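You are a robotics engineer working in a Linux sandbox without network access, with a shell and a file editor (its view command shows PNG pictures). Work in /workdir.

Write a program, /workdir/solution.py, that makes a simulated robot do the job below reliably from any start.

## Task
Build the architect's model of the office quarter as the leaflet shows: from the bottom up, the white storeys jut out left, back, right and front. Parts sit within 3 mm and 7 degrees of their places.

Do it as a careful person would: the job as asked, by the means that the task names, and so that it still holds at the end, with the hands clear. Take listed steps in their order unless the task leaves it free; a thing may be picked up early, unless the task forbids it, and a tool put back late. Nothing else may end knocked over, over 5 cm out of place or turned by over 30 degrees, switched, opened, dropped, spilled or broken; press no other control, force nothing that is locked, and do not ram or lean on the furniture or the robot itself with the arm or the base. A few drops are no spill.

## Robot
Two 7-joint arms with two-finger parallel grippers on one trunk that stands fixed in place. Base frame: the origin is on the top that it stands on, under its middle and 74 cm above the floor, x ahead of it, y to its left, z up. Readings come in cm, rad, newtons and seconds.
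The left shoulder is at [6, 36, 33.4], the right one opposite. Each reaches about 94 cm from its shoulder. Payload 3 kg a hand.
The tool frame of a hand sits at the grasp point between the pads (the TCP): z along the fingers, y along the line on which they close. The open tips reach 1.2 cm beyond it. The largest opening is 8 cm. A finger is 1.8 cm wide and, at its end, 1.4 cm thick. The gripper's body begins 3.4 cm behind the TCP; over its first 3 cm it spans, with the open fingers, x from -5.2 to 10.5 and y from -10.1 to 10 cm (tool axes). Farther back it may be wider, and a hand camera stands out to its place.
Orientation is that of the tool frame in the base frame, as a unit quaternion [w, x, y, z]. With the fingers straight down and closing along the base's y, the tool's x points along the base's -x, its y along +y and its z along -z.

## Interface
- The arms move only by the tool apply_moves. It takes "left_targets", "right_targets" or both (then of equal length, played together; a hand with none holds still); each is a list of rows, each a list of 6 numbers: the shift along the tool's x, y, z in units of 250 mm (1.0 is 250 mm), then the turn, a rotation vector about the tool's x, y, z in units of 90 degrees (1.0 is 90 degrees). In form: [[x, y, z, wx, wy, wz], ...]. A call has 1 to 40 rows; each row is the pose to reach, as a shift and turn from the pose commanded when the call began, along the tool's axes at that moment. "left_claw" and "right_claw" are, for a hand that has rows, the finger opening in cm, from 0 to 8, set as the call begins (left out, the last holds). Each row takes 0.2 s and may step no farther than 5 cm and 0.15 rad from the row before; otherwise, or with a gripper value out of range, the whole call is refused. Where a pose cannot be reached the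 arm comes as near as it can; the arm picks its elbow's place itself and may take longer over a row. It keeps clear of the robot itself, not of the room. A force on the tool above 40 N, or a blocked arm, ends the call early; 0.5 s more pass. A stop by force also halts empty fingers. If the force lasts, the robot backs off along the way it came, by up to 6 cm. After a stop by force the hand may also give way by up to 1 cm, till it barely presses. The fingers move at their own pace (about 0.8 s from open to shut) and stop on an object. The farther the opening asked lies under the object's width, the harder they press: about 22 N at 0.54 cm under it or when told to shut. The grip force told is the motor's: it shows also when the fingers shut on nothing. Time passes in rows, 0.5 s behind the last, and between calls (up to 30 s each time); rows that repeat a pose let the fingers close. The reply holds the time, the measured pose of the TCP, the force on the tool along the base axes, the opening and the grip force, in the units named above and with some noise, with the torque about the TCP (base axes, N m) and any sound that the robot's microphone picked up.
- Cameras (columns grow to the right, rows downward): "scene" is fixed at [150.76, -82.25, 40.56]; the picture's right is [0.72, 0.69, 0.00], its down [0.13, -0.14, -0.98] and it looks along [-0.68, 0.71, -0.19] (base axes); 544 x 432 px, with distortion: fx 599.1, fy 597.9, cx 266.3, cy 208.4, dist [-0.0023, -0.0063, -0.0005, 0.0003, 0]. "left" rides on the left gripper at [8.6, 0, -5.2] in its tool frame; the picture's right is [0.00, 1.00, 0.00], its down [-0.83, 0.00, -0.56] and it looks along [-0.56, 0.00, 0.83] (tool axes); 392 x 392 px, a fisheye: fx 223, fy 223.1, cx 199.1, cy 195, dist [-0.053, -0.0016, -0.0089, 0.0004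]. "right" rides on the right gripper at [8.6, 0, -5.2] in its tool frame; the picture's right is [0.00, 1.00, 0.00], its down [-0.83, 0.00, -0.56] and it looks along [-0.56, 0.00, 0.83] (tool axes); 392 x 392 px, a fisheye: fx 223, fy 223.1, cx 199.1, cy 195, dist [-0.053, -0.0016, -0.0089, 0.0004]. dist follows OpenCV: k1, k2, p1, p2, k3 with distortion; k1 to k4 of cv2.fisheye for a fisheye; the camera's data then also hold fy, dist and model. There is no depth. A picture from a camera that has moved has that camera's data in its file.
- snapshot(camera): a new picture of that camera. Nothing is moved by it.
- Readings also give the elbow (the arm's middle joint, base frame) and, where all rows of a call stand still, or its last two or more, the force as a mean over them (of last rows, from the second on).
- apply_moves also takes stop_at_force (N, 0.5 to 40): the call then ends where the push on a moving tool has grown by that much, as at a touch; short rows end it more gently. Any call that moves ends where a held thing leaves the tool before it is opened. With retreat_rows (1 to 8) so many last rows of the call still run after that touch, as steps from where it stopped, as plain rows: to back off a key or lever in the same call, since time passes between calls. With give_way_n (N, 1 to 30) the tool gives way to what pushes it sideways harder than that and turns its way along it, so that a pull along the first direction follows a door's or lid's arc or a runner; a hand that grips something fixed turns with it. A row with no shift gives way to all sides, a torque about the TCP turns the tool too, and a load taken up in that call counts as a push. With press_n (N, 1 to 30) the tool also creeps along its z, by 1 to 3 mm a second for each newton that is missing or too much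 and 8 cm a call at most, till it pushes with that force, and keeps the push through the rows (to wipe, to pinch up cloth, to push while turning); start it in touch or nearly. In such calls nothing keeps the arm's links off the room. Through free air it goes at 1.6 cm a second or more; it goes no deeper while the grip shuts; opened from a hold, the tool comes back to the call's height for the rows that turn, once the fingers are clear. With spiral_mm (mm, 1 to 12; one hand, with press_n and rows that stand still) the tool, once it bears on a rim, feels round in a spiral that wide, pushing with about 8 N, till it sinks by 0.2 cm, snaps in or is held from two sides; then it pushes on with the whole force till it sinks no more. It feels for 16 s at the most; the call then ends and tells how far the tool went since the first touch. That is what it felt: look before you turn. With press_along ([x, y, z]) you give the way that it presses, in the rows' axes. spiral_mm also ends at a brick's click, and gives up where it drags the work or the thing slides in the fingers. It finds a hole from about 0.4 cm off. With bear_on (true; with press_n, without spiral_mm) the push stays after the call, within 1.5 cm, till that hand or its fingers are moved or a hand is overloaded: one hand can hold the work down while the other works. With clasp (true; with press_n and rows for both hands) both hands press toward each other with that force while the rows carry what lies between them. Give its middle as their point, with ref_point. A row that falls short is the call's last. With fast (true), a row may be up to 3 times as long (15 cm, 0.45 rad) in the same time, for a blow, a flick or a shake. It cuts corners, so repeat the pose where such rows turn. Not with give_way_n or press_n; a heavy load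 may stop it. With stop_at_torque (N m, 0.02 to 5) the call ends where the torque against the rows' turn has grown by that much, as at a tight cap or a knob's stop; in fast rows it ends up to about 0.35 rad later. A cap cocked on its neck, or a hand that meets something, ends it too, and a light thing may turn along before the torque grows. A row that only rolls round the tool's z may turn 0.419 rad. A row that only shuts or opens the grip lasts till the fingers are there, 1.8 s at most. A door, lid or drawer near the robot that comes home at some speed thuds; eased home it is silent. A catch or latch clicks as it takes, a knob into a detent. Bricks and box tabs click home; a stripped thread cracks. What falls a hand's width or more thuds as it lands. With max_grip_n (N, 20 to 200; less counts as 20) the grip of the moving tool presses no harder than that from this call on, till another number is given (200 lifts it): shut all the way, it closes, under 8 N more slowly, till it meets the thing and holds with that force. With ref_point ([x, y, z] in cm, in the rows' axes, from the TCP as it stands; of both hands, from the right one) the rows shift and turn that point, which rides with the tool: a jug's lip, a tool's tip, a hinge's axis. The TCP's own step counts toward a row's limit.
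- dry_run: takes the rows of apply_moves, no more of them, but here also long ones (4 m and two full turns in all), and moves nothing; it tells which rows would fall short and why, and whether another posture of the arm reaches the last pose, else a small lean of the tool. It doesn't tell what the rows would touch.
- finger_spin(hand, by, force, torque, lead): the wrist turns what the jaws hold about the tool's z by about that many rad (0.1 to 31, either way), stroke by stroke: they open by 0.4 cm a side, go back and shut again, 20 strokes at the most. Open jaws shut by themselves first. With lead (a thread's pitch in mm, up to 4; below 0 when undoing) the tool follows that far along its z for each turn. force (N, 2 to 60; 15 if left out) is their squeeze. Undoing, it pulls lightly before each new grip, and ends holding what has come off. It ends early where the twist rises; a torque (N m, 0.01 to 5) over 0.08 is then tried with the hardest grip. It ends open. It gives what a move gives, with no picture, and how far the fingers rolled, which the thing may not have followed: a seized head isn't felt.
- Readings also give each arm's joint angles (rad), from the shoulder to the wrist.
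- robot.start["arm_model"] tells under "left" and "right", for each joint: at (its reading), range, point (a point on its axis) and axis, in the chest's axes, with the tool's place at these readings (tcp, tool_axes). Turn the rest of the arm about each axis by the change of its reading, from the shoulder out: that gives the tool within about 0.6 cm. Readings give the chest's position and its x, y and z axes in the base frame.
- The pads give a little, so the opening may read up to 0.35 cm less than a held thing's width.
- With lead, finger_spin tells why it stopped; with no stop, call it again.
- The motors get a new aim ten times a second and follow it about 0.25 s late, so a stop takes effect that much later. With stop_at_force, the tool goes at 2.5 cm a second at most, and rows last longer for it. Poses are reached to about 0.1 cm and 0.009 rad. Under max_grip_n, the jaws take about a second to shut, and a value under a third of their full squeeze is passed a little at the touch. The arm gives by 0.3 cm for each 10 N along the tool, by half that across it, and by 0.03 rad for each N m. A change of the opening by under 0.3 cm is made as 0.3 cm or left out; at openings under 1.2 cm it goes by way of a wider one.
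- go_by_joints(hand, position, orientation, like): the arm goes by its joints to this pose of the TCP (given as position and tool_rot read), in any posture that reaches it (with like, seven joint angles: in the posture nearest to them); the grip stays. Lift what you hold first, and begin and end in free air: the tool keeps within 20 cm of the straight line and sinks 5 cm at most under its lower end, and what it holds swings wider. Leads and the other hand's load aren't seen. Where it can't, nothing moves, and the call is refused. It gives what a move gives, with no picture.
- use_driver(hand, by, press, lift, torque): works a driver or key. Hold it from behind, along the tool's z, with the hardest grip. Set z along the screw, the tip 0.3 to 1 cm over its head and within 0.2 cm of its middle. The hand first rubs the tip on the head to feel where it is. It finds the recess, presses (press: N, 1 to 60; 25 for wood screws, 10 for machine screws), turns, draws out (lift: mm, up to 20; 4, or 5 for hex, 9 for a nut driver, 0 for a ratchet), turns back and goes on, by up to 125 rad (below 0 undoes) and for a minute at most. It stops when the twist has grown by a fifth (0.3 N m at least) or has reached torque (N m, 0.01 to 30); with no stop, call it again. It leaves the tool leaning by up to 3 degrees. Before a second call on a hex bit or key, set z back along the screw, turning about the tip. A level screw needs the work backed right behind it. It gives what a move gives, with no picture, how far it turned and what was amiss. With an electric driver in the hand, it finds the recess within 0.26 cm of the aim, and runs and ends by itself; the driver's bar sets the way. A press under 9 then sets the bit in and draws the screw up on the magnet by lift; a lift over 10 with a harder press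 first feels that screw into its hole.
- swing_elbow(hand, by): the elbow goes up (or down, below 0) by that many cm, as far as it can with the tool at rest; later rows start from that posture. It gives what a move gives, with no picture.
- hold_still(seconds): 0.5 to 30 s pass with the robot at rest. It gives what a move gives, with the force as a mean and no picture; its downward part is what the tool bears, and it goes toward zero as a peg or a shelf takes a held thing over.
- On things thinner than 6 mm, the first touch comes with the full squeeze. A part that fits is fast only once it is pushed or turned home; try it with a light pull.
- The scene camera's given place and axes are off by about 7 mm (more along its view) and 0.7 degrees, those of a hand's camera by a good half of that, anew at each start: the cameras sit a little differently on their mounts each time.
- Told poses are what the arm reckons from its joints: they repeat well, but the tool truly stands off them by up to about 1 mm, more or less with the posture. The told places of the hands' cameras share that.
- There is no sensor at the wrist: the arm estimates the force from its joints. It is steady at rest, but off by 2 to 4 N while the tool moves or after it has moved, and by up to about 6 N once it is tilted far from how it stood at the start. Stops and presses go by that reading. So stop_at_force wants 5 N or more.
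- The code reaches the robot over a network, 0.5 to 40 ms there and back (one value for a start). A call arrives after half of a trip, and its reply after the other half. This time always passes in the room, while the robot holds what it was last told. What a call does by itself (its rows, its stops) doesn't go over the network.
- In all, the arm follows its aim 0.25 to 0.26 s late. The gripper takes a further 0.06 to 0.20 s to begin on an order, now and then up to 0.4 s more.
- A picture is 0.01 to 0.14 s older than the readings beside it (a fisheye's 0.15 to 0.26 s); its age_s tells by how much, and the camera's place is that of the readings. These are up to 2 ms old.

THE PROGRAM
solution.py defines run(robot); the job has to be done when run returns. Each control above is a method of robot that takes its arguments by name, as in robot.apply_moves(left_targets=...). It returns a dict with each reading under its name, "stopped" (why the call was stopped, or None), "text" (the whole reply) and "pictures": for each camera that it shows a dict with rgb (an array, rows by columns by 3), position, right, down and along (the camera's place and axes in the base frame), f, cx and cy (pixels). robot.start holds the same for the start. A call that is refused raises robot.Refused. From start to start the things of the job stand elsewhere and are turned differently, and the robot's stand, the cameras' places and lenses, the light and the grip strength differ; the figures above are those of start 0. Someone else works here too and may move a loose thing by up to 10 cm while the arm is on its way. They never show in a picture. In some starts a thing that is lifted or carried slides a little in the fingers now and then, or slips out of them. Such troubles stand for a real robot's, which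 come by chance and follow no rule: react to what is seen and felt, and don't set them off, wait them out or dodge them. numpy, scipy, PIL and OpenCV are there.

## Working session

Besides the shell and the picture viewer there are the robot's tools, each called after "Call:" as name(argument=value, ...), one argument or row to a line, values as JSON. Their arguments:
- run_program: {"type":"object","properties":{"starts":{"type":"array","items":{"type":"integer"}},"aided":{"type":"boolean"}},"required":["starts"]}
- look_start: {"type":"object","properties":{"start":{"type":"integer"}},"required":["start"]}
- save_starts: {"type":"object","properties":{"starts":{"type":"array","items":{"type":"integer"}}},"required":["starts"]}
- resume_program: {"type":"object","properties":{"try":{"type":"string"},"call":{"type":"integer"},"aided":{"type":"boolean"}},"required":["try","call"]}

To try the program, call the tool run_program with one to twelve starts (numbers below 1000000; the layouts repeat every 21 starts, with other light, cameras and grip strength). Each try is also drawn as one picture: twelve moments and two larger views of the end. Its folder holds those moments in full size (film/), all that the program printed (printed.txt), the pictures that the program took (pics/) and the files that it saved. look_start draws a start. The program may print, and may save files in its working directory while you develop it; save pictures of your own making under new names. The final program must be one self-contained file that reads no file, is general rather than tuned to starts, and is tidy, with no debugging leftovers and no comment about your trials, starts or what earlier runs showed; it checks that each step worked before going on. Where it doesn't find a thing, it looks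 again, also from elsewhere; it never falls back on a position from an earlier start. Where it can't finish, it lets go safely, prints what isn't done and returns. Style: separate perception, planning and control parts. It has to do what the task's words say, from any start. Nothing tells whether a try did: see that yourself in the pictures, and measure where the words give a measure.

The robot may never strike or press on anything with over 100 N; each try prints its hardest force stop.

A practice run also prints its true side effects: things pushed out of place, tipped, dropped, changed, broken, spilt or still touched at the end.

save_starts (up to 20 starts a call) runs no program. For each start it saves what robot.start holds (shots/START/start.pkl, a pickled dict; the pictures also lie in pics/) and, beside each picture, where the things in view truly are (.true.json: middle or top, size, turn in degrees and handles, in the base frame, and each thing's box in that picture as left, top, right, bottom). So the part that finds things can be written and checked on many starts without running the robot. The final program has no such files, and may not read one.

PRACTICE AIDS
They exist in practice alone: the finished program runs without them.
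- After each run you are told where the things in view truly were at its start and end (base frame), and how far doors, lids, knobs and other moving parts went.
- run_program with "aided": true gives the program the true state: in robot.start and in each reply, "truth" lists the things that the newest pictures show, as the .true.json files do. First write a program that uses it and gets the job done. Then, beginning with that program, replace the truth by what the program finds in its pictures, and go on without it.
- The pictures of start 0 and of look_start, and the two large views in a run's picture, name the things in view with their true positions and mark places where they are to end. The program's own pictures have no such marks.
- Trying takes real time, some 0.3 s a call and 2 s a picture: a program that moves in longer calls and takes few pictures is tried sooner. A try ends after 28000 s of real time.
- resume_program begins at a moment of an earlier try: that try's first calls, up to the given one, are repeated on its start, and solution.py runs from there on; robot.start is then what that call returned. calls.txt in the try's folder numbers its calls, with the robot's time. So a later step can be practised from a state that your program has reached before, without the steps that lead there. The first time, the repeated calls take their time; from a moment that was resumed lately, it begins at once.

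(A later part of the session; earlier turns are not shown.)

Call:
run_program(
  starts=[1038,1039,1040,1041,1042,1043,1044,1045,1046,1047,1048,1049],
)

```text
start 1038: the program ran to its end; ended at 993 s after 486 calls; force stops 1, the hardest at 40 N; side effects: none; picture: runs/028_start1038/film.png
truly, at the start (base frame, cm): site plinth middle [49.2, 8.1, 2.2], turned 88.0 degrees; lobby block middle [67.6, -13.4, 2.4], turned 179.0 degrees; jutting storey middle [64.4, -23.8, 2.5], turned 88.0 degrees; jutting storey middle [56.5, -22.3, 2.5], turned 71.0 degrees; jutting storey middle [56.4, -12.2, 2.5], turned 88.0 degrees; jutting storey middle [48.2, -23.1, 2.5], turned 91.0 degrees; roof garden middle [48.1, -11.9, 2.1], turned 80.0 degrees; tower top middle [38.7, -11.3, 2.1], turned 150.0 degrees; spire middle [63.0, 5.7, 3.7], turned 40.0 degrees; wing floor middle [67.0, 41.8, 2.3], turned -63.0 degrees; wing floor middle [58.7, 38.2, 2.3], turned 84.0 degrees; solar roof middle [51.8, 38.5, 1.7], turned -89.0 degrees; round hall middle [66.0, 26.9, 2.4], turned 88.0 degrees; dome middle [58.5, 26.5, 2.4], turned -155.0 degrees; footbridge middle [40.7, 30.8, 2.6], turned -65.0 degrees; model tree middle [73.7, -0.9, 1.1], turned 90.0 degrees
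truly, at the end (base frame, cm): site plinth middle [49.2, 8.0, 2.2], turned 88.0 degrees; lobby block middle [45.5, 2.2, 4.2], turned -92.0 degrees; jutting storey middle [45.5, 0.9, 6.5], turned -92.0 degrees; jutting storey middle [45.6, 3.6, 11.3], turned 88.0 degrees; jutting storey middle [44.3, 2.3, 8.9], turned 178.0 degrees; jutting storey middle [46.8, 2.2, 13.6], turned -2.0 degrees; roof garden middle [45.5, 2.3, 15.6], turned -2.0 degrees; tower top middle [45.5, 2.4, 17.3], turned 178.0 degrees; spire middle [45.5, 2.4, 20.4], turned 1.0 degrees; wing floor middle [43.5, 15.0, 4.1], turned -92.0 degrees; wing floor middle [43.6, 15.0, 6.1], turned -92.0 degrees; solar roof middle [43.5, 15.0, 7.5], turned -92.0 degrees; round hall middle [55.0, 15.6, 4.2], turned 62.0 degrees; dome middle [55.1, 15.6, 6.4], turned -177.0 degrees; footbridge middle [54.2, 7.8, 3.3], turned -92.0 degrees; model tree middle [52.2, -2.1, 4.1], turned -18.0 degrees
[stage] {}
The model is built.
1378 s, 486 calls, 139 pictures

start 1039: the program ran to its end; ended at 1342 s after 623 calls; force stops 0; side effects: none; picture: runs/028_start1039/film.png
truly, at the start (base frame, cm): site plinth middle [47.6, 9.3, 2.2], turned -3.0 degrees; lobby block middle [69.4, -7.4, 2.4], turned -115.0 degrees; jutting storey middle [65.5, -18.3, 2.5], turned 90.0 degrees; jutting storey middle [57.5, -18.4, 2.5], turned -90.0 degrees; jutting storey middle [58.6, -7.4, 2.5], turned 96.0 degrees; jutting storey middle [49.2, -18.2, 2.5], turned 93.0 degrees; roof garden middle [48.7, -7.0, 2.1], turned 82.0 degrees; tower top middle [36.3, -10.9, 1.8], turned 139.0 degrees; spire middle [61.1, 2.7, 2.2], turned 55.0 degrees; wing floor middle [66.3, 41.3, 2.3], turned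 -161.0 degrees; wing floor middle [57.6, 43.4, 2.3], turned 86.0 degrees; solar roof middle [47.4, 45.9, 1.7], turned -163.0 degrees; round hall middle [65.2, 32.4, 2.4], turned 90.0 degrees; dome middle [51.7, 27.9, 2.4], turned 124.0 degrees; footbridge middle [39.2, 30.2, 2.6], turned -44.0 degrees; model tree middle [68.2, -0.4, 2.0], turned 131.0 degrees
truly, at the end (base frame, cm): site plinth middle [47.6, 9.3, 2.2], turned -3.0 degrees; lobby block middle [41.9, 13.0, 4.2], turned 177.0 degrees; jutting storey middle [41.9, 11.8, 13.6], turned -93.0 degrees; jutting storey middle [43.2, 13.0, 11.3], turned -3.0 degrees; jutting storey middle [40.6, 13.1, 6.5], turned 177.0 degrees; jutting storey middle [42.0, 14.3, 8.9], turned 87.0 degrees; roof garden middle [42.0, 13.0, 15.6], turned 87.0 degrees; tower top middle [42.0, 13.0, 17.3], turned 177.0 degrees; spire middle [42.1, 13.0, 20.4], turned 54.0 degrees; wing floor middle [54.8, 14.9, 4.1], turned 177.0 degrees; wing floor middle [54.7, 14.8, 6.1], turned -3.0 degrees; solar roof middle [54.8, 14.8, 7.5], turned 177.0 degrees; round hall middle [55.1, 3.4, 4.2], turned 23.0 degrees; dome middle [55.2, 3.4, 6.4], turned 121.0 degrees; footbridge middle [47.4, 4.3, 3.3], turned 177.0 degrees; model tree middle [41.4, 2.2, 4.1], turned -63.0 degrees
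[stage] {}
tree 2: the storey is not where it was.
tree 3: it leans in its hole.
tree 3: it leans in its hole.
storey jutting back: the storey slipped out of the fingers.
tower top: the tower top slipped out of the fingers.
The model is built.
1669 s, 623 calls, 180 pictures

start 1040: the program ran to its end; ended at 1143 s after 552 calls; force stops 0; side effects: none; picture: runs/028_start1040/film.png
truly, at the start (base frame, cm): site plinth middle [49.0, 12.8, 2.2], turned 90.0 degrees; lobby block middle [65.3, -7.2, 2.4], turned 95.0 degrees; jutting storey middle [65.5, -18.4, 2.5], turned 90.0 degrees; jutting storey middle [57.5, -18.5, 2.5], turned -90.0 degrees; jutting storey middle [57.0, -7.1, 2.5], turned 90.0 degrees; jutting storey middle [49.2, -18.4, 2.5], turned 93.0 degrees; roof garden middle [48.7, -7.2, 2.1], turned 82.0 degrees; tower top middle [37.0, -18.2, 2.0], turned 132.0 degrees; spire middle [70.2, 11.0, 2.8], turned -16.0 degrees; wing floor middle [70.0, 45.6, 2.2], turned 73.0 degrees; wing floor middle [57.3, 43.3, 2.3], turned 86.0 degrees; solar roof middle [47.6, 40.3, 1.7], turned -105.0 degrees; round hall middle [65.0, 32.3, 2.4], turned 90.0 degrees; dome middle [56.5, 32.3, 2.4], turned 90.0 degrees; footbridge middle [38.7, 38.7, 2.6], turned 85.0 degrees; model tree middle [62.4, 6.1, 2.0], turned -140.0 degrees
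truly, at the end (base frame, cm): site plinth middle [49.1, 12.6, 2.2], turned 89.0 degrees; lobby block middle [45.5, 6.7, 4.2], turned 179.0 degrees; jutting storey middle [45.6, 8.0, 11.3], turned 89.0 degrees; jutting storey middle [45.5, 5.4, 6.5], turned -91.0 degrees; jutting storey middle [44.3, 6.7, 8.9], turned 179.0 degrees; jutting storey middle [46.9, 6.7, 13.6], turned -1.0 degrees; roof garden middle [45.6, 6.7, 15.6], turned 89.0 degrees; tower top middle [45.6, 6.7, 17.3], turned -91.0 degrees; spire middle [45.6, 6.7, 20.4], turned -27.0 degrees; wing floor middle [43.3, 19.4, 6.1], turned -91.0 degrees; wing floor middle [43.2, 19.4, 4.1], turned -91.0 degrees; solar roof middle [43.3, 19.4, 7.5], turned 89.0 degrees; round hall middle [54.7, 20.3, 4.2], turned 79.0 degrees; dome middle [54.7, 20.3, 6.4], turned 75.0 degrees; footbridge middle [54.1, 12.5, 3.3], turned -91.0 degrees; model tree middle [56.4, 6.7, 4.1], turned -1.0 degrees
[stage] {}
tree 2: it leans in its hole.
tree 2: it leans in its hole.
The model is built.
1552 s, 552 calls, 155 pictures

start 1041: the program ran to its end; ended at 1064 s after 525 calls; force stops 0; side effects: none; picture: runs/028_start1041/film.png
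truly, at the start (base frame, cm): site plinth middle [48.5, 10.9, 2.2], turned 90.0 degrees; lobby block middle [64.9, -11.3, 2.4], turned 118.0 degrees; jutting storey middle [65.0, -20.3, 2.5], turned 90.0 degrees; jutting storey middle [57.0, -20.4, 2.5], turned -90.0 degrees; jutting storey middle [56.5, -9.0, 2.5], turned 90.0 degrees; jutting storey middle [48.7, -20.3, 2.5], turned 93.0 degrees; roof garden middle [48.2, -9.1, 2.1], turned 82.0 degrees; tower top middle [36.2, -15.8, 1.9], turned 141.0 degrees; spire middle [57.5, 35.2, 3.7], turned 148.0 degrees; wing floor middle [69.5, 41.2, 2.2], turned 80.0 degrees; wing floor middle [60.1, 45.4, 2.3], turned 178.0 degrees; solar roof middle [47.1, 36.8, 1.7], turned 135.0 degrees; round hall middle [68.8, 8.6, 2.4], turned -180.0 degrees; dome middle [56.0, 30.4, 2.4], turned 90.0 degrees; footbridge middle [39.8, 45.4, 2.6], turned 22.0 degrees; model tree middle [61.3, 5.0, 2.2], turned -99.0 degrees
truly, at the end (base frame, cm): site plinth middle [48.5, 10.9, 2.2], turned 90.0 degrees; lobby block middle [45.1, 5.0, 4.2], turned 90.0 degrees; jutting storey middle [45.1, 6.3, 11.3], turned 90.0 degrees; jutting storey middle [45.1, 3.7, 6.5], turned -90.0 degrees; jutting storey middle [43.8, 5.0, 8.9], turned 180.0 degrees; jutting storey middle [46.4, 5.0, 13.6], turned 0.0 degrees; roof garden middle [45.1, 5.0, 15.6], turned 0.0 degrees; tower top middle [45.1, 4.9, 17.3], turned -180.0 degrees; spire middle [45.1, 5.0, 20.4], turned 108.0 degrees; wing floor middle [42.6, 17.7, 6.1], turned -90.0 degrees; wing floor middle [42.5, 17.7, 4.1], turned 90.0 degrees; solar roof middle [42.6, 17.7, 7.5], turned 90.0 degrees; round hall middle [54.0, 18.7, 4.2], turned 172.0 degrees; dome middle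 [54.0, 18.8, 6.4], turned 52.0 degrees; footbridge middle [53.6, 10.9, 3.3], turned -90.0 degrees; model tree middle [55.9, 5.2, 4.1], turned 0.0 degrees
[stage] {}
dome: the tree is not where it was.
tree 2: it leans in its hole.
tree 2: it leans in its hole.
The model is built.
1482 s, 525 calls, 153 pictures

start 1042: the program ran to its end; ended at 1014 s after 500 calls; force stops 0; side effects: none; picture: runs/028_start1042/film.png
truly, at the start (base frame, cm): site plinth middle [49.0, 12.8, 2.2], turned 90.0 degrees; lobby block middle [66.5, -4.9, 2.4], turned -66.0 degrees; jutting storey middle [65.5, -18.4, 2.5], turned 90.0 degrees; jutting storey middle [57.5, -18.5, 2.5], turned -90.0 degrees; jutting storey middle [57.0, -7.1, 2.5], turned 90.0 degrees; jutting storey middle [49.2, -18.4, 2.5], turned 93.0 degrees; roof garden middle [48.7, -7.2, 2.1], turned 82.0 degrees; tower top middle [37.8, -14.5, 2.1], turned 13.0 degrees; spire middle [62.7, 11.2, 3.7], turned 165.0 degrees; wing floor middle [70.6, 42.5, 2.0], turned 77.0 degrees; wing floor middle [57.3, 43.3, 2.3], turned 86.0 degrees; solar roof middle [50.1, 46.9, 1.7], turned -102.0 degrees; round hall middle [52.4, 29.6, 2.4], turned -144.0 degrees; dome middle [48.9, 37.2, 2.4], turned 83.0 degrees; footbridge middle [37.2, 39.2, 2.2], turned -35.0 degrees; model tree middle [68.7, 1.6, 2.0], turned -6.0 degrees
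truly, at the end (base frame, cm): site plinth middle [49.0, 12.8, 2.2], turned 90.0 degrees; lobby block middle [45.6, 6.9, 4.2], turned -90.0 degrees; jutting storey middle [45.5, 8.1, 11.3], turned 90.0 degrees; jutting storey middle [45.6, 5.5, 6.5], turned -90.0 degrees; jutting storey middle [44.3, 6.9, 8.9], turned -180.0 degrees; jutting storey middle [46.9, 6.9, 13.6], turned 0.0 degrees; roof garden middle [45.6, 6.9, 15.6], turned 90.0 degrees; tower top middle [45.6, 6.8, 17.3], turned 0.0 degrees; spire middle [45.6, 6.8, 20.4], turned 135.0 degrees; wing floor middle [43.1, 19.6, 6.1], turned -90.0 degrees; wing floor middle [43.1, 19.6, 4.1], turned 90.0 degrees; solar roof middle [43.1, 19.6, 7.5], turned 90.0 degrees; round hall middle [54.5, 20.6, 4.2], turned 135.0 degrees; dome middle [54.6, 20.6, 6.4], turned 54.0 degrees; footbridge middle [54.0, 12.8, 3.3], turned -90.0 degrees; model tree middle [56.4, 7.1, 4.1], turned 30.0 degrees
[stage] {}
lower wing floor: the fingers did not close on the wing floor.
The model is built.
1403 s, 500 calls, 137 pictures

start 1043: the program ran to its end; ended at 1076 s after 520 calls; force stops 0; side effects: none; picture: runs/028_start1043/film.png
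truly, at the start (base frame, cm): site plinth middle [48.9, 12.0, 2.2], turned 90.0 degrees; lobby block middle [65.3, -8.0, 2.4], turned 95.0 degrees; jutting storey middle [65.6, -19.2, 2.5], turned 90.0 degrees; jutting storey middle [57.6, -19.3, 2.5], turned -90.0 degrees; jutting storey middle [57.0, -7.9, 2.5], turned 90.0 degrees; jutting storey middle [47.3, -22.5, 2.5], turned -67.0 degrees; roof garden middle [48.7, -8.0, 2.1], turned 82.0 degrees; tower top middle [36.3, -20.4, 1.8], turned -5.0 degrees; spire middle [73.3, 23.1, 0.7], turned 90.0 degrees; wing floor middle [68.2, 46.8, 2.3], turned -145.0 degrees; wing floor middle [57.1, 42.5, 2.3], turned 86.0 degrees; solar roof middle [47.2, 44.2, 1.7], turned -45.0 degrees; round hall middle [50.1, 28.6, 2.4], turned -20.0 degrees; dome middle [57.3, 28.5, 2.4], turned 178.0 degrees; footbridge middle [39.7, 39.4, 2.6], turned -93.0 degrees; model tree middle [68.2, 0.5, 2.0], turned 33.0 degrees
truly, at the end (base frame, cm): site plinth middle [49.0, 12.0, 2.2], turned 90.0 degrees; lobby block middle [45.5, 6.0, 4.2], turned -180.0 degrees; jutting storey middle [45.4, 7.3, 11.3], turned 90.0 degrees; jutting storey middle [46.7, 6.0, 13.6], turned 0.0 degrees; jutting storey middle [44.2, 6.0, 8.9], turned 180.0 degrees; jutting storey middle [45.5, 4.7, 6.5], turned -90.0 degrees; roof garden middle [45.4, 6.0, 15.6], turned 90.0 degrees; tower top middle [45.3, 6.0, 17.3], turned -90.0 degrees; spire middle [45.3, 6.0, 20.4], turned -140.0 degrees; wing floor middle [43.0, 18.8, 4.1], turned 90.0 degrees; wing floor middle [43.0, 18.7, 6.1], turned -90.0 degrees; solar roof middle [43.0, 18.7, 7.5], turned -90.0 degrees; round hall middle [54.5, 19.8, 4.2], turned 93.0 degrees; dome middle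 [54.5, 19.8, 6.4], turned -141.0 degrees; footbridge middle [54.0, 12.0, 3.3], turned 90.0 degrees; model tree middle [52.4, 2.0, 4.1], turned -75.0 degrees
[stage] {}
tree 3: the tree slipped out of the fingers.
The model is built.
1439 s, 520 calls, 147 pictures

start 1044: the program ran to its end; ended at 1290 s after 585 calls; force stops 0; side effects: none; picture: runs/028_start1044/film.png
truly, at the start (base frame, cm): site plinth middle [51.4, 9.2, 2.2], turned -91.0 degrees; lobby block middle [67.4, -9.2, 2.4], turned 103.0 degrees; jutting storey middle [67.1, -20.2, 2.5], turned 93.0 degrees; jutting storey middle [59.1, -20.8, 2.5], turned -87.0 degrees; jutting storey middle [58.0, -9.4, 2.5], turned 93.0 degrees; jutting storey middle [50.9, -21.2, 2.5], turned 96.0 degrees; roof garden middle [49.7, -10.0, 2.1], turned 85.0 degrees; tower top middle [39.5, -16.9, 2.1], turned -18.0 degrees; spire middle [74.1, 21.7, 0.7], turned 92.0 degrees; wing floor middle [66.8, 41.8, 2.3], turned -47.0 degrees; wing floor middle [55.2, 40.9, 2.3], turned 89.0 degrees; solar roof middle [49.0, 43.9, 1.7], turned 92.0 degrees; round hall middle [66.9, 30.8, 2.4], turned -7.0 degrees; dome middle [51.5, 27.0, 2.4], turned -84.0 degrees; footbridge middle [41.4, 44.3, 2.6], turned 103.0 degrees; model tree middle [68.2, -2.5, 2.1], turned 166.0 degrees
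truly, at the end (base frame, cm): site plinth middle [51.4, 9.2, 2.2], turned -91.0 degrees; lobby block middle [55.1, 15.1, 4.2], turned 179.0 degrees; jutting storey middle [53.8, 15.1, 13.6], turned 179.0 degrees; jutting storey middle [55.0, 13.9, 11.3], turned -91.0 degrees; jutting storey middle [55.1, 16.4, 6.5], turned 89.0 degrees; jutting storey middle [56.3, 15.1, 8.9], turned -1.0 degrees; roof garden middle [55.1, 15.1, 15.6], turned 179.0 degrees; tower top middle [55.1, 15.1, 17.3], turned -1.0 degrees; spire middle [55.2, 15.2, 20.4], turned 152.0 degrees; wing floor middle [57.3, 2.3, 4.1], turned -91.0 degrees; wing floor middle [57.3, 2.3, 6.1], turned 89.0 degrees; solar roof middle [57.4, 2.3, 7.5], turned -91.0 degrees; round hall middle [45.8, 1.5, 4.2], turned -28.0 degrees; dome middle [45.9, 1.5, 6.4], turned -116.0 degrees; footbridge middle [46.4, 9.3, 3.3], turned -91.0 degrees; model tree middle [44.1, 15.2, 4.1], turned -153.0 degrees
[stage] {}
upper wing floor: the tree is not where it was.
tree 2: it leans in its hole.
spire: the spire is not where it was.
The model is built.
1622 s, 585 calls, 183 pictures

start 1045: the program ran to its end; ended at 1216 s after 567 calls; force stops 0; side effects: none; picture: runs/028_start1045/film.png
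truly, at the start (base frame, cm): site plinth middle [48.3, 15.4, 2.2], turned 90.0 degrees; lobby block middle [69.4, 2.4, 2.2], turned -89.0 degrees; jutting storey middle [66.3, -14.7, 2.5], turned -23.0 degrees; jutting storey middle [56.8, -15.9, 2.5], turned -90.0 degrees; jutting storey middle [56.3, -4.5, 2.5], turned 90.0 degrees; jutting storey middle [48.5, -15.8, 2.5], turned 93.0 degrees; roof garden middle [48.0, -4.6, 2.1], turned 82.0 degrees; tower top middle [39.9, -22.3, 1.9], turned 114.0 degrees; spire middle [60.1, 13.2, 2.1], turned -107.0 degrees; wing floor middle [67.0, 49.9, 2.3], turned -14.0 degrees; wing floor middle [56.7, 45.9, 2.3], turned 86.0 degrees; solar roof middle [48.4, 45.9, 1.7], turned 95.0 degrees; round hall middle [64.4, 34.9, 2.4], turned 90.0 degrees; dome middle [49.6, 35.7, 2.4], turned -79.0 degrees; footbridge middle [42.7, 38.0, 2.6], turned 96.0 degrees; model tree middle [62.3, 4.1, 2.3], turned -134.0 degrees
truly, at the end (base frame, cm): site plinth middle [48.4, 15.4, 2.2], turned 90.0 degrees; lobby block middle [44.9, 9.4, 4.2], turned 0.0 degrees; jutting storey middle [44.9, 8.1, 6.5], turned -90.0 degrees; jutting storey middle [46.2, 9.5, 13.6], turned 0.0 degrees; jutting storey middle [43.6, 9.4, 8.9], turned -180.0 degrees; jutting storey middle [44.9, 10.8, 11.3], turned 90.0 degrees; roof garden middle [44.9, 9.5, 15.6], turned 90.0 degrees; tower top middle [45.0, 9.5, 17.3], turned 0.0 degrees; spire middle [44.9, 9.5, 20.4], turned -180.0 degrees; wing floor middle [42.5, 22.1, 6.1], turned -90.0 degrees; wing floor middle [42.4, 22.1, 4.1], turned -90.0 degrees; solar roof middle [42.5, 22.2, 7.5], turned -90.0 degrees; round hall middle [53.9, 23.1, 4.2], turned 21.0 degrees; dome middle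 [53.9, 23.1, 6.4], turned -110.0 degrees; footbridge middle [53.4, 15.4, 3.3], turned 90.0 degrees; model tree middle [55.7, 9.6, 4.1], turned -30.0 degrees
[stage] {}
tree 2: it leans in its hole.
tree 2: it leans in its hole.
The model is built.
1580 s, 567 calls, 166 pictures

start 1046: the program ran to its end; ended at 1187 s after 577 calls; force stops 0; side effects: none; picture: runs/028_start1046/film.png
truly, at the start (base frame, cm): site plinth middle [49.0, 12.8, 2.2], turned 90.0 degrees; lobby block middle [65.0, -9.4, 2.4], turned 159.0 degrees; jutting storey middle [65.5, -18.4, 2.5], turned 90.0 degrees; jutting storey middle [57.8, -18.8, 2.5], turned 95.0 degrees; jutting storey middle [57.0, -7.1, 2.5], turned 90.0 degrees; jutting storey middle [49.2, -18.4, 2.5], turned 93.0 degrees; roof garden middle [47.9, -8.1, 2.1], turned -64.0 degrees; tower top middle [36.0, -19.8, 1.7], turned -66.0 degrees; spire middle [48.1, 29.7, 3.7], turned 38.0 degrees; wing floor middle [65.5, 43.3, 2.3], turned 93.0 degrees; wing floor middle [57.3, 43.3, 2.3], turned 86.0 degrees; solar roof middle [49.0, 43.3, 1.7], turned 95.0 degrees; round hall middle [70.2, 32.0, 2.2], turned -81.0 degrees; dome middle [59.3, 32.9, 2.4], turned 139.0 degrees; footbridge middle [39.1, 33.1, 2.6], turned -120.0 degrees; model tree middle [68.2, -0.8, 2.1], turned -16.0 degrees
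truly, at the end (base frame, cm): site plinth middle [49.0, 12.8, 2.2], turned 90.0 degrees; lobby block middle [45.5, 6.8, 4.2], turned -180.0 degrees; jutting storey middle [45.6, 8.1, 11.3], turned 90.0 degrees; jutting storey middle [46.9, 6.8, 13.6], turned 0.0 degrees; jutting storey middle [44.3, 6.9, 8.9], turned -180.0 degrees; jutting storey middle [45.6, 5.6, 6.5], turned -90.0 degrees; roof garden middle [45.5, 6.9, 15.6], turned 180.0 degrees; tower top middle [45.5, 6.9, 17.3], turned -90.0 degrees; spire middle [45.5, 6.9, 20.4], turned 88.0 degrees; wing floor middle [43.1, 19.5, 6.1], turned 90.0 degrees; wing floor middle [43.1, 19.6, 4.1], turned -90.0 degrees; solar roof middle [43.1, 19.5, 7.5], turned -90.0 degrees; round hall middle [54.5, 20.6, 4.2], turned -95.0 degrees; dome middle [54.6, 20.6, 6.4], turned 91.0 degrees; footbridge middle [54.0, 12.8, 3.3], turned 90.0 degrees; model tree middle [56.4, 7.0, 4.1], turned 105.0 degrees
[stage] {}
dome: the hand met something on its way to the dome.
tree 2: the tree is not where it was.
The model is built.
1533 s, 577 calls, 165 pictures

start 1047: the program ran to its end; ended at 1488 s after 676 calls; force stops 1, the hardest at 40 N; side effects: none; picture: runs/028_start1047/film.png
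truly, at the start (base frame, cm): site plinth middle [49.0, 12.8, 2.2], turned 90.0 degrees; lobby block middle [68.0, -6.2, 2.4], turned 141.0 degrees; jutting storey middle [67.3, -19.9, 2.5], turned -174.0 degrees; jutting storey middle [57.5, -18.5, 2.5], turned -90.0 degrees; jutting storey middle [57.0, -7.1, 2.5], turned 90.0 degrees; jutting storey middle [49.2, -18.4, 2.5], turned 93.0 degrees; roof garden middle [48.7, -7.2, 2.1], turned 82.0 degrees; tower top middle [40.3, -21.2, 2.1], turned -77.0 degrees; spire middle [69.4, 10.7, 3.7], turned -131.0 degrees; wing floor middle [69.4, 49.6, 2.2], turned -122.0 degrees; wing floor middle [57.3, 43.3, 2.3], turned 86.0 degrees; solar roof middle [49.4, 41.4, 1.7], turned 116.0 degrees; round hall middle [65.0, 32.3, 2.4], turned 90.0 degrees; dome middle [49.3, 30.0, 2.4], turned -50.0 degrees; footbridge middle [41.6, 40.0, 2.6], turned -78.0 degrees; model tree middle [70.5, 6.6, 2.5], turned 174.0 degrees
truly, at the end (base frame, cm): site plinth middle [49.0, 12.8, 2.2], turned 90.0 degrees; lobby block middle [45.6, 6.8, 4.2], turned -180.0 degrees; jutting storey middle [45.6, 5.5, 6.5], turned -90.0 degrees; jutting storey middle [44.3, 6.8, 8.9], turned 180.0 degrees; jutting storey middle [45.6, 8.1, 11.3], turned 90.0 degrees; jutting storey middle [46.9, 6.8, 13.6], turned 0.0 degrees; roof garden middle [45.6, 6.8, 15.6], turned 90.0 degrees; tower top middle [45.6, 6.8, 17.3], turned -180.0 degrees; spire middle [45.6, 6.8, 20.4], turned 12.0 degrees; wing floor middle [43.0, 19.6, 6.1], turned 90.0 degrees; wing floor middle [43.0, 19.6, 4.1], turned -90.0 degrees; solar roof middle [43.0, 19.7, 7.5], turned 90.0 degrees; round hall middle [54.6, 20.6, 4.2], turned 82.0 degrees; dome middle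 [54.6, 20.5, 6.4], turned 42.0 degrees; footbridge middle [54.0, 12.8, 3.3], turned -90.0 degrees; model tree middle [48.6, 19.8, 4.1], turned 1.0 degrees
[stage] {17: ((-7.06, 3.13), None, (0, 0)), 16: ((-6.25, 3.88), None, (0, 0))}
storey jutting left: the lobby block is not seen at its place.
While recovering: the storey had to be left where it was.
[staged tower top at [45.18  6.56 18.75]]
tower top: staged drop.
tower top: the left hand has no clear way.
[staged spire at [45.95  5.78 21.75]]
spire: staged drop.
The model is built.
1795 s, 676 calls, 197 pictures

start 1048: the program ran to its end; ended at 1281 s after 596 calls; force stops 0; side effects: none; picture: runs/028_start1048/film.png
truly, at the start (base frame, cm): site plinth middle [49.0, 12.8, 2.2], turned 90.0 degrees; lobby block middle [68.0, -4.9, 2.4], turned 155.0 degrees; jutting storey middle [65.5, -18.4, 2.5], turned 90.0 degrees; jutting storey middle [57.5, -18.5, 2.5], turned -90.0 degrees; jutting storey middle [57.0, -7.1, 2.5], turned 90.0 degrees; jutting storey middle [49.2, -18.4, 2.5], turned 93.0 degrees; roof garden middle [48.7, -7.2, 2.1], turned 82.0 degrees; tower top middle [36.1, -3.6, 1.7], turned 175.0 degrees; spire middle [68.3, 11.5, 3.7], turned -86.0 degrees; wing floor middle [67.8, 39.5, 2.3], turned -59.0 degrees; wing floor middle [54.8, 47.5, 2.3], turned 104.0 degrees; solar roof middle [47.4, 50.9, 1.5], turned -79.0 degrees; round hall middle [70.2, 27.0, 2.2], turned -131.0 degrees; dome middle [56.5, 32.3, 2.4], turned 90.0 degrees; footbridge middle [38.0, 40.3, 2.2], turned -165.0 degrees; model tree middle [69.2, 3.4, 2.0], turned -69.0 degrees
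truly, at the end (base frame, cm): site plinth middle [49.0, 12.8, 2.2], turned 90.0 degrees; lobby block middle [45.5, 6.8, 4.2], turned 90.0 degrees; jutting storey middle [45.6, 8.1, 11.3], turned 90.0 degrees; jutting storey middle [45.6, 5.5, 6.5], turned -89.0 degrees; jutting storey middle [44.3, 6.8, 8.9], turned -180.0 degrees; jutting storey middle [46.9, 6.9, 13.6], turned 0.0 degrees; roof garden middle [45.6, 6.8, 15.6], turned 0.0 degrees; tower top middle [45.7, 6.8, 17.3], turned 90.0 degrees; spire middle [45.7, 6.8, 20.4], turned 61.0 degrees; wing floor middle [43.0, 19.6, 4.1], turned -90.0 degrees; wing floor middle [43.1, 19.6, 6.1], turned 90.0 degrees; solar roof middle [43.1, 19.5, 7.5], turned 90.0 degrees; round hall middle [54.5, 20.6, 4.2], turned -148.0 degrees; dome middle [54.6, 20.6, 6.4], turned 69.0 degrees; footbridge middle [54.0, 12.8, 3.3], turned 90.0 degrees; model tree middle [52.4, 2.8, 4.1], turned -103.0 degrees
[stage] {17: ((-5.36, 2.87), None, (0, 0)), 14: ((-6.24, 3.04), None, (0, 0))}
lobby block: the lobby block slipped out of the fingers.
[staged storey jutting front at [46.11  6.6  15.  ]]
storey jutting front: staged drop.
[staged spire at [46.32  7.44 21.75]]
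spire: staged drop.
The model is built.
1636 s, 596 calls, 167 pictures

start 1049: the program ran to its end; ended at 1488 s after 707 calls; force stops 0; side effects: none; picture: runs/028_start1049/film.png
truly, at the start (base frame, cm): site plinth middle [49.2, 9.1, 2.2], turned 89.0 degrees; lobby block middle [69.7, -9.9, 2.3], turned 20.0 degrees; jutting storey middle [65.0, -22.5, 2.5], turned 89.0 degrees; jutting storey middle [57.0, -22.4, 2.5], turned -91.0 degrees; jutting storey middle [56.7, -7.7, 2.5], turned -177.0 degrees; jutting storey middle [48.7, -22.1, 2.5], turned 92.0 degrees; roof garden middle [48.4, -10.9, 2.1], turned 81.0 degrees; tower top middle [38.6, -20.2, 2.1], turned 174.0 degrees; spire middle [62.5, 20.5, 3.7], turned 88.0 degrees; wing floor middle [66.8, 44.4, 2.3], turned -50.0 degrees; wing floor middle [58.2, 39.4, 2.3], turned 85.0 degrees; solar roof middle [49.9, 39.6, 1.7], turned 94.0 degrees; round hall middle [65.7, 28.2, 2.4], turned 89.0 degrees; dome middle [54.4, 26.0, 2.4], turned -122.0 degrees; footbridge middle [38.2, 31.9, 2.2], turned -126.0 degrees; model tree middle [57.4, -29.1, 2.5], turned 126.0 degrees
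truly, at the end (base frame, cm): site plinth middle [49.2, 9.1, 2.2], turned 89.0 degrees; lobby block middle [45.6, 3.2, 4.2], turned 89.0 degrees; jutting storey middle [44.3, 3.3, 8.9], turned 178.0 degrees; jutting storey middle [45.6, 1.9, 6.5], turned -91.0 degrees; jutting storey middle [46.9, 3.2, 13.6], turned -1.0 degrees; jutting storey middle [45.6, 4.6, 11.3], turned 88.0 degrees; roof garden middle [45.6, 3.2, 15.6], turned 89.0 degrees; tower top middle [45.7, 3.2, 17.3], turned -91.0 degrees; spire middle [45.7, 3.1, 20.4], turned -138.0 degrees; wing floor middle [43.4, 16.0, 6.1], turned -91.0 degrees; wing floor middle [43.4, 16.0, 4.1], turned -91.0 degrees; solar roof middle [43.4, 16.0, 7.5], turned -91.0 degrees; round hall middle [54.9, 16.7, 4.2], turned 57.0 degrees; dome middle [54.9, 16.7, 6.4], turned -60.0 degrees; footbridge middle [54.3, 9.0, 3.3], turned 89.0 degrees; model tree middle [49.0, 16.1, 4.1], turned -153.0 degrees
[stage] {17: ((-5.75, 2.75), None, (0, 0)), 14: ((-6.97, 1.97), None, (0, 0))}
round hall: the round hall slipped out of the fingers.
dome: the dome slipped out of the fingers.
[staged storey jutting front at [47.12  2.21 15.  ]]
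storey jutting front: staged drop.
tree 3: it leans in its hole.
tree 4: it leans in its hole.
tree 3: it leans in its hole.
tower top: the tower top slipped out of the fingers.
[staged spire at [46.38  3.47 21.75]]
spire: staged drop.
The model is built.
1804 s, 707 calls, 200 pictures
```

```bash
cd /workdir; cat dev/endcheck.py; head -c 600 dev/end021.txt; echo; for s in 1038 1047; do echo "--- $s"; grep -n -B14 -A10 "stopped:.*40\|stopped:.*above\|stopped:.*overload" runs/028_start$s/log.txt | cut -c1-190 | head -60; done; grep -h "stopped:" runs/028_*/log.txt | sed 's/.*stopped://' | cut -c1-50 | sed 's/[0-9.]\+/N/g' | sort | uniq -c
```

```text
"""Checks the true end poses (x, y, z, yaw) against the places on the plinth."""
from data import *
def check(s,txt):
    T=[]
    for item in txt.split(';'):
        *name,x,y,z,a=item.split(); T.append((' '.join(name),np.array([x,y,z],float),float(a)))
    _,c,a=T[0]; P=pose((*c[:2],BOARD_TOP),turn(EZ,a)); worst=(0,''),(0,''); used=set()
    for name,c,a in T[1:]:
        d,i=min((np.linalg.norm(transform(P@st.place,st.shape.centre)[:2]-c[:2])+abs(transform(P@st.place,st.shape.centre)[2]-c[2]),i) for i,st in enumerate(STEPS) if name in st.shape.name)
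        assert i not in used; used.add(i)
        st=STEPS[i]; d=np.linalg.norm(transform(P@st.place,st.shape.centre)-c)
        per=360/st.shape.symmetry if st.shape.symmetry else None
        da=abs((a-heading((P@st.place)[:3,0])+per/2)%per-per/2) if per else 0
        worst=max(worst[0],(d,st.name)),max(worst[1],(da,st.name))
    print(s,len(used),'parts; worst %.2f cm (%s), %.0f deg (%s)'%(*worst[0],*worst[1]))
if __name__=='__main__':
    for line in open(sys.argv[1]):
        s,txt=line.split(':'); check(s,txt)
1018: plinth 47.6 9.3 2.2 -3; lobby 41.9 13.1 4.2 177; storey 41.8 11.8 13.6 -93; storey 43.2 13.0 11.3 -3; storey 40.6 13.1 6.5 177; storey 42.0 14.3 8.9 87; garden 41.9 13.0 15.6 87; top 41.9 13.0 17.3 177; spire 41.9 13.0 20.4 53; wing 54.8 14.9 4.1 177; wing 54.8 14.9 6.1 -3; solar 54.8 14.9 7.5 177; hall 55.2 3.3 4.2 35; dome 55.2 3.3 6.4 129; bridge 47.4 4.3 3.3 177; tree 41.5 2.2 4.1 -94
1019: plinth 48.7 12.3 2.2 88; lobby 45.0 6.5 4.2 178; storey 45.1 7.8 11.3 88; storey 45.0 5.2 6.5 -93; storey 43.7 6.6 8.9 177; storey 46.3 6.4 13.6 -2; garden 45.0 6.5 15.6 -2; top 45.1 6.5 17.3 -92;
--- 1038
114-[565 c132 p46] ==== step 3 round hall
115-[566 c132 p46] PLAN round hall cost 1.2 seats True 0.5s
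116-      pick left c0.7 tcp [66.03 26.9   2.35] lean 0 yaw 7 w5.0 o6.8 hold [-0.    0.    1.43]
117-      drop left c0.5 tcp [55.1  15.57  4.18] lean 0 yaw -18 w5.0 o6.8 hold [-0.    0.    1.43]
118-[569 c134 p47]   track dome score 0.64 (was 0.67) seen 36 moved [-0.06  0.16  0.03  0.18 -0.11 -0.06] 
119-[569 c134 p47]   track round hall score 0.35 (was 0.55) seen 50 moved [ 0.01 -0.02  0.01 -0.06 -0.26  0.07] 
120-[572 c136 p47]   feel False left to go [-0.01  0.03 -0.06] F [0.2 0.7 0.7] 
121-[575 c137 p47]   closed True 4.94 28.3
122-[583 c140 p48]   held round hall score 0.37 moved(tool) [ 0.07  0.01 -0.08] [-0.15 -0.49  0.02] 
123-[587 c142 p49]   held round hall score 0.35 moved(tool) [ 0.02  0.   -0.03] [0.04 0.52 0.  ] 
124-[587 c142 p49]   plinth True 0.47 seen 203 [49.19  8.03  0.97] lean 0.0 yaw 87.4
125-[589 c143 p49]   feel False left to go [-0.05 -0.01 -0.07] F [1.  1.5 0.6] load [55.08 15.59  4.38] lean 0.2 yaw -17.4
126-[593 c144 p49]    stopped: stopped in row 10 (left hand): the force on the tool changed ..  as was asked; the commanded pose now lies on the row's line, as far along as the tool got
127-[593 c144 p49]   feel True left to go [-0.05  0.01 -0.9 ] F [1.4 0.3 0.5] load [55.08 15.57  3.37] lean 0.1 yaw -17.4
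128:[602 c145 p49]    stopped: stopped in row 10 (left hand): the force on the tool passed  .. at 40 N (the readings are from after the stop); the commanded pose is now the measured one
129-[602 c145 p49]   feel True left to go [ 0.08  0.01 -0.69] F [-0.1 -1.2  0.7] load [55.   15.56  2.76] lean 0.1 yaw -17.4
130-[602 c145 p49]   lower -0.01 
131-[602 c145 p49]   stands_home True [0.03 0.02 0.01] 0.1
132-[602 c145 p49]   relieved (0.0,) F 0.7
133-[606 c148 p50]   plinth True 0.52 seen 260 [49.17  8.03  0.94] lean 0.0 yaw 87.4
134-[606 c148 p50]   track round hall score 0.34 (was 0.55) seen 64 moved [ 0.03 -0.01  0.01  0.   -0.33 -0.01] 
135-[606 c148 p50]   confirm round hall True [0.03 0.19]
136-[606 c148 p50] ==== step 4 dome
137-[606 c148 p50] PLAN dome cost 1.2 seats True 0.2s
138-      pick left c0.8 tcp [58.43 26.51  2.44] lean 0 yaw 4 w5.0 o6.8 hold [-0.    0.    1.48]
--- 1047
416-[1227 c420 p126]   feel False left to go [-0.01 -0.02 -0.27] F [-0.3  0.6  4.5] load [45.54  6.89  2.64] lean 0.2 yaw -0.0
417-[1227 c420 p126]   lower -0.03 
418-[1227 c420 p126]   stands_home True [-0.01 -0.02  0.03] 0.2
419-[1231 c421 p126]   relieved (0.0,) F 2.6
420-[1241 c424 p127]   plinth True 0.51 seen 228 [49.06 12.86  0.84] lean 0.0 yaw 89.9
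421-[1241 c424 p127]   track lobby block score 0.49 (was 0.51) seen 88 moved [ 0.    0.01 -0.03 -0.19 -0.02 -0.07] 
422-[1241 c424 p127]   confirm lobby block True [0.04 0.35]
423-[1241 c424 p127] ==== step 11 storey jutting left
424-[1243 c424 p127] PLAN storey cost 1.2 seats True 1.7s
425-      pick right c0.6 tcp [ 67.29 -19.92   2.44] lean 0 yaw 6 w5.0 o6.8 hold [1.3  0.   1.53]
426-      drop right c0.5 tcp [45.55  5.57  6.36] lean 0 yaw 90 w5.0 o6.8 hold [1.3  0.   1.53]
427-[1246 c426 p128]   track storey score 0.57 (was 0.61) seen 111 moved [-0.    0.02 -0.01 -0.09 -0.03 -0.11] 
428-[1246 c426 p128]   track storey score 0.83 (was 0.54) seen 64 moved [ 0.05  0.03 -0.02 -0.21 -0.03  0.05] 
429-[1249 c428 p128]   feel False left to go [-0.02 -0.05  0.03] F [1.3 1.6 0.8] 
430:[1250 c429 p128]    stopped: stopped in row 1 (right hand): the force on the tool passed  .. at 40 N (the readings are from after the stop); the commanded pose is now the measured one
431-[1250 c429 p128]   closed True 5.0 30.4
432-[1262 c432 p129]   held storey score 0.61 moved(tool) [-0.08  0.03 -0.  ] [-0.22 -0.45  0.02] 
433-[1266 c434 p130]   held storey score 0.62 moved(tool) [-0.    0.01  0.01] [ 0.05  0.05 -0.08] 
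434-[1266 c434 p130]   plinth True 0.48 seen 128 [49.06 12.85  0.88] lean 0.0 yaw 89.8
435-[1266 c434 p130]   track lobby block score 0.10 (was 0.51) seen 27 moved [-0.   -0.    0.   -0.02 -0.01 -0.03] 
436-[1267 c434 p130]   track lobby block score 0.10 (was 0.51) seen 27 moved [-0.   -0.    0.   -0.03 -0.01  0.01] 
437-[1267 c434 p130] TROUBLE the lobby block is not seen at its place [45.55  6.88  4.09]
438-[1267 c434 p130] PLAN none 0.0s
439-[1267 c434 p130] PLAN none 0.0s
440-[1271 c435 p130]    stopped: stopped in row 6 (right hand): the force on the tool changed ..  as was asked; the commanded pose now lies on the row's line, as far along as the tool got
      1  stopped in row N (left hand): it sank and bears a
    118  stopped in row N (left hand): the force on the t
     10  stopped in row N (left hand): the force on the to
      1  stopped in row N (left hand): the held thing lef
      4  stopped in row N (left hand): the held thing left
      4  stopped in row N (right hand): it sank and bears 
     61  stopped in row N (right hand): the force on the 
     16  stopped in row N (right hand): the force on the t
      2  stopped in row N (right hand): the held thing lef
```

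```bash
cd /workdir; sed -n 437,560p runs/028_start1047/log.txt | grep -v "  track \|confirm\|plinth True" | cut -c1-190; grep -n "no clear way" -B12 -A12 runs/028_start1047/log.txt | grep -v "  track \|confirm\|plinth True" | cut -c1-190
```

```text
[1267 c434 p130] TROUBLE the lobby block is not seen at its place [45.55  6.88  4.09]
[1267 c434 p130] PLAN none 0.0s
[1267 c434 p130] PLAN none 0.0s
[1271 c435 p130]    stopped: stopped in row 6 (right hand): the force on the tool changed ..  as was asked; the commanded pose now lies on the row's line, as far along as the tool got
[1271 c435 p130]   feel True left to go [-0.03  0.   -4.85] F [ 1.4  1.  -0.5] load [45.57  6.87  4.85] lean 0.1 yaw -89.9
[1271 c435 p130]   relieved () F -0.5
[1291 c447 p134] LOOKED [45.57  5.57  6.4 ] 1s missing []
[1304 c456 p138] LOOKED [45.55  6.88  4.09] 1s missing []
[1304 c456 p138] ==== check_model
[1321 c466 p142] INSPECT lobby block
[1335 c473 p144]   elbow left [-0.31 -0.23  0.    2.4  -0.    0.97 -1.88]
[1338 c475 p145] ==== step 11 storey jutting left
[1339 c475 p145] PLAN storey cost 2.3 seats True 0.5s
      pick left c1.2 tcp [45.57  5.57  6.38] lean 0 yaw -90 w5.0 o6.8 hold [1.3  0.   1.53]
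      drop left c1.2 tcp [45.55  5.52  6.43] lean 0 yaw -90 w5.0 o6.8 hold [1.3  0.   1.53]
[1347 c480 p146]   feel False left to go [ 0.04  0.02 -0.03] F [-0.4  0.2  0.7] 
[1351 c481 p146]   closed True 5.0 30.3
[1357 c484 p147]   held storey score 0.58 moved(tool) [-0.01  0.01  0.  ] [0.32 0.32 0.03] 
[1361 c486 p148]   held storey score 0.56 moved(tool) [ 0.   -0.   -0.01] [ 0.19 -0.18  0.09] 
[1363 c487 p148]   feel False left to go [0.01 0.02 0.04] F [-0.8  0.9  0.2] load [45.57  6.78  6.39] lean 0.2 yaw -89.8
[1368 c488 p148]    stopped: stopped in row 13 (left hand): the force on the tool changed ..  as was asked; the commanded pose now lies on the row's line, as far along as the tool got
[1368 c488 p148]   feel True left to go [ 0.04  0.01 -0.33] F [-1.1 -0.7 -1.1] load [45.54  6.79  4.89] lean 0.2 yaw -89.8
[1368 c488 p148]   lower 0.02 
[1368 c488 p148]   stands_home True [ 0.04  0.01 -0.03] 0.2
[1368 c488 p148]   relieved (0.0,) F -1.1
[1372 c491 p149] ==== step 12 storey jutting back
[1373 c491 p149] PLAN storey cost 1.2 seats True 1.4s
      pick right c0.7 tcp [ 57.53 -18.45   2.41] lean 0 yaw 90 w5.0 o6.8 hold [1.3  0.   1.53]
      drop right c0.5 tcp [44.29  6.79  8.78] lean 0 yaw 0 w5.0 o6.8 hold [1.3  0.   1.53]
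[1382 c496 p150]   feel False left to go [ 0.   -0.02  0.03] F [ 2.3  1.8 -0.2] 
[1384 c497 p150]   closed True 5.0 29.9
[1393 c500 p151]   held storey score 0.47 moved(tool) [-0.05  0.03  0.02] [ 0.2  -0.65  0.06] 
[1397 c502 p152]   held storey score 0.51 moved(tool) [-0.02  0.    0.  ] [ 0.03 -0.34 -0.21] 
[1398 c503 p152]   feel False left to go [ 0.03 -0.01 -0.  ] F [ 2.4  2.5 -0.1] load [45.54  6.89  8.76] lean 0.1 yaw -179.9
[1404 c504 p152]    stopped: stopped in row 13 (right hand): the force on the tool change ..  as was asked; the commanded pose now lies on the row's line, as far along as the tool got
[1404 c504 p152]   feel True left to go [-0.04 -0.03 -0.32] F [1.7 1.9 0.7] load [45.62  6.9   7.3 ] lean 0.4 yaw -180.0
[1404 c504 p152]   lower 0.03 
[1404 c504 p152]   stands_home True [-0.05 -0.03 -0.02] 0.4
[1404 c504 p152]   relieved (0.0,) F 0.7
[1408 c507 p153] ==== step 13 storey jutting right
[1409 c507 p153] PLAN storey cost 1.1 seats True 0.9s
      pick right c0.6 tcp [57.05 -7.13  2.43] lean 0 yaw 90 w5.0 o6.8 hold [1.3  0.   1.53]
      drop right c0.6 tcp [45.56  8.16 11.21] lean 0 yaw 90 w5.0 o6.8 hold [1.3  0.   1.53]
[1415 c511 p154]   feel False left to go [-0.04  0.06  0.01] F [ 1.   0.5 -1.6] 
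[1418 c512 p154]   closed True 5.0 30.1
[1426 c515 p155]   held storey score 0.57 moved(tool) [0.05 0.02 0.03] [ 0.01 -0.51 -0.04] 
[1430 c517 p156]   held storey score 0.61 moved(tool) [-0.    0.01  0.  ] [-0.14 -0.09 -0.  ] 
[1432 c518 p156]   feel False left to go [-0.03  0.    0.05] F [ 0.2  1.5 -1.9] load [45.55  6.83 11.1 ] lean 0.2 yaw 90.2
[1437 c519 p156]    stopped: stopped in row 13 (right hand): the force on the tool change ..  as was asked; the commanded pose now lies on the row's line, as far along as the tool got
[1437 c519 p156]   feel True left to go [-0.05 -0.08 -0.35] F [1.4 0.6 0.2] load [45.57  6.91  9.69] lean 0.1 yaw 90.2
[1437 c519 p156]   lower 0.05 
[1437 c519 p156]   stands_home True [-0.04 -0.08 -0.05] 0.1
[1437 c519 p156]   relieved (0.0,) F 0.2
[1440 c522 p157] ==== step 14 storey jutting front
[1440 c522 p157] PLAN storey cost 1.3 seats True 0.5s
      pick right c0.7 tcp [ 49.23 -18.38   2.43] lean 0 yaw 93 w5.0 o6.8 hold [1.3  0.   1.53]
      drop right c0.6 tcp [46.85  6.86 13.57] lean 0 yaw -0 w5.0 o6.8 hold [1.3  0.   1.53]
[1446 c526 p158]   feel False left to go [0.01 0.01 0.07] F [ 0.6  1.3 -0.2] 
[1449 c527 p158]   closed True 5.0 30.6
[1459 c530 p159]   held storey score 0.45 moved(tool) [-0.05  0.03  0.03] [ 0.16 -0.82  0.09] 
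[1462 c532 p160]   held storey score 0.53 moved(tool) [-0.01  0.01  0.  ] [-0.03 -0.01  0.09] 
[1464 c533 p160]   feel False left to go [ 0.02 -0.02  0.01] F [ 0.6  1.5 -0.7] load [45.57  6.88 13.46] lean 0.3 yaw 0.0
[1470 c534 p160]   feel False left to go [-0.05 -0.06 -0.31] F [-0.2  0.2  5.7] load [45.64  6.92 12.07] lean 0.4 yaw 0.0
[1470 c534 p160]   lower -0.00 
[1470 c534 p160]   stands_home True [-0.05 -0.06 -0.01] 0.4
[1474 c535 p160]   relieved (0.0,) F 2.4
[1477 c538 p161] ==== step 15 roof garden
618-[1600 c587 p174] ==== step 16 tower top
619-[1605 c587 p174] PLAN tower top cost 2.6 seats True 4.9s
620-      pick left c1.6 tcp [45.4   6.53 19.1 ] lean 1 yaw -26 w3.4 o5.2 hold [ 0.   -1.49  2.29]
621-      drop left c1.1 tcp [47.03  6.79 18.39] lean 15 yaw -0 w3.4 o5.2 hold [ 0.   -1.49  2.29]
622-[1611 c588 p174] route left None 2.0s [45.29  6.43 26.1 ]
623-[1613 c588 p174] route left None 2.0s [45.29  6.43 26.1 ]
624:[1613 c588 p174] TROUBLE the left hand has no clear way None
625-[1613 c588 p174] ==== step 16 tower top
626-[1619 c588 p174] PLAN tower top cost 2.9 seats True 5.0s
627-      pick right c1.7 tcp [43.77  6.02 17.95] lean 15 yaw 64 w3.4 o5.2 hold [ 0.   -1.2   1.53]
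628-      drop right c1.3 tcp [45.54  5.59 17.63] lean 0 yaw 90 w3.4 o5.2 hold [ 0.   -1.2   1.53]
630-[1627 c592 p175]   feel False left to go [0.02 0.03 0.  ] F [ 0.8  2.6 -0.6] 
631-[1630 c593 p175]   closed True 3.4 30.1
632-[1637 c596 p176]   held tower top score 0.48 moved(tool) [-0.07  0.02 -0.03] [-0.05  0.24  0.19] 
633-[1641 c598 p177]   held tower top score 0.55 moved(tool) [ 0.    0.01 -0.  ] [-0.01  0.03  0.02] 
636-[1644 c599 p177]   feel False left to go [ 0.01 -0.03  0.06] F [ 2.3  1.1 -0.5] load [45.55  6.84 17.56] lean 0.2 yaw -0.0
```

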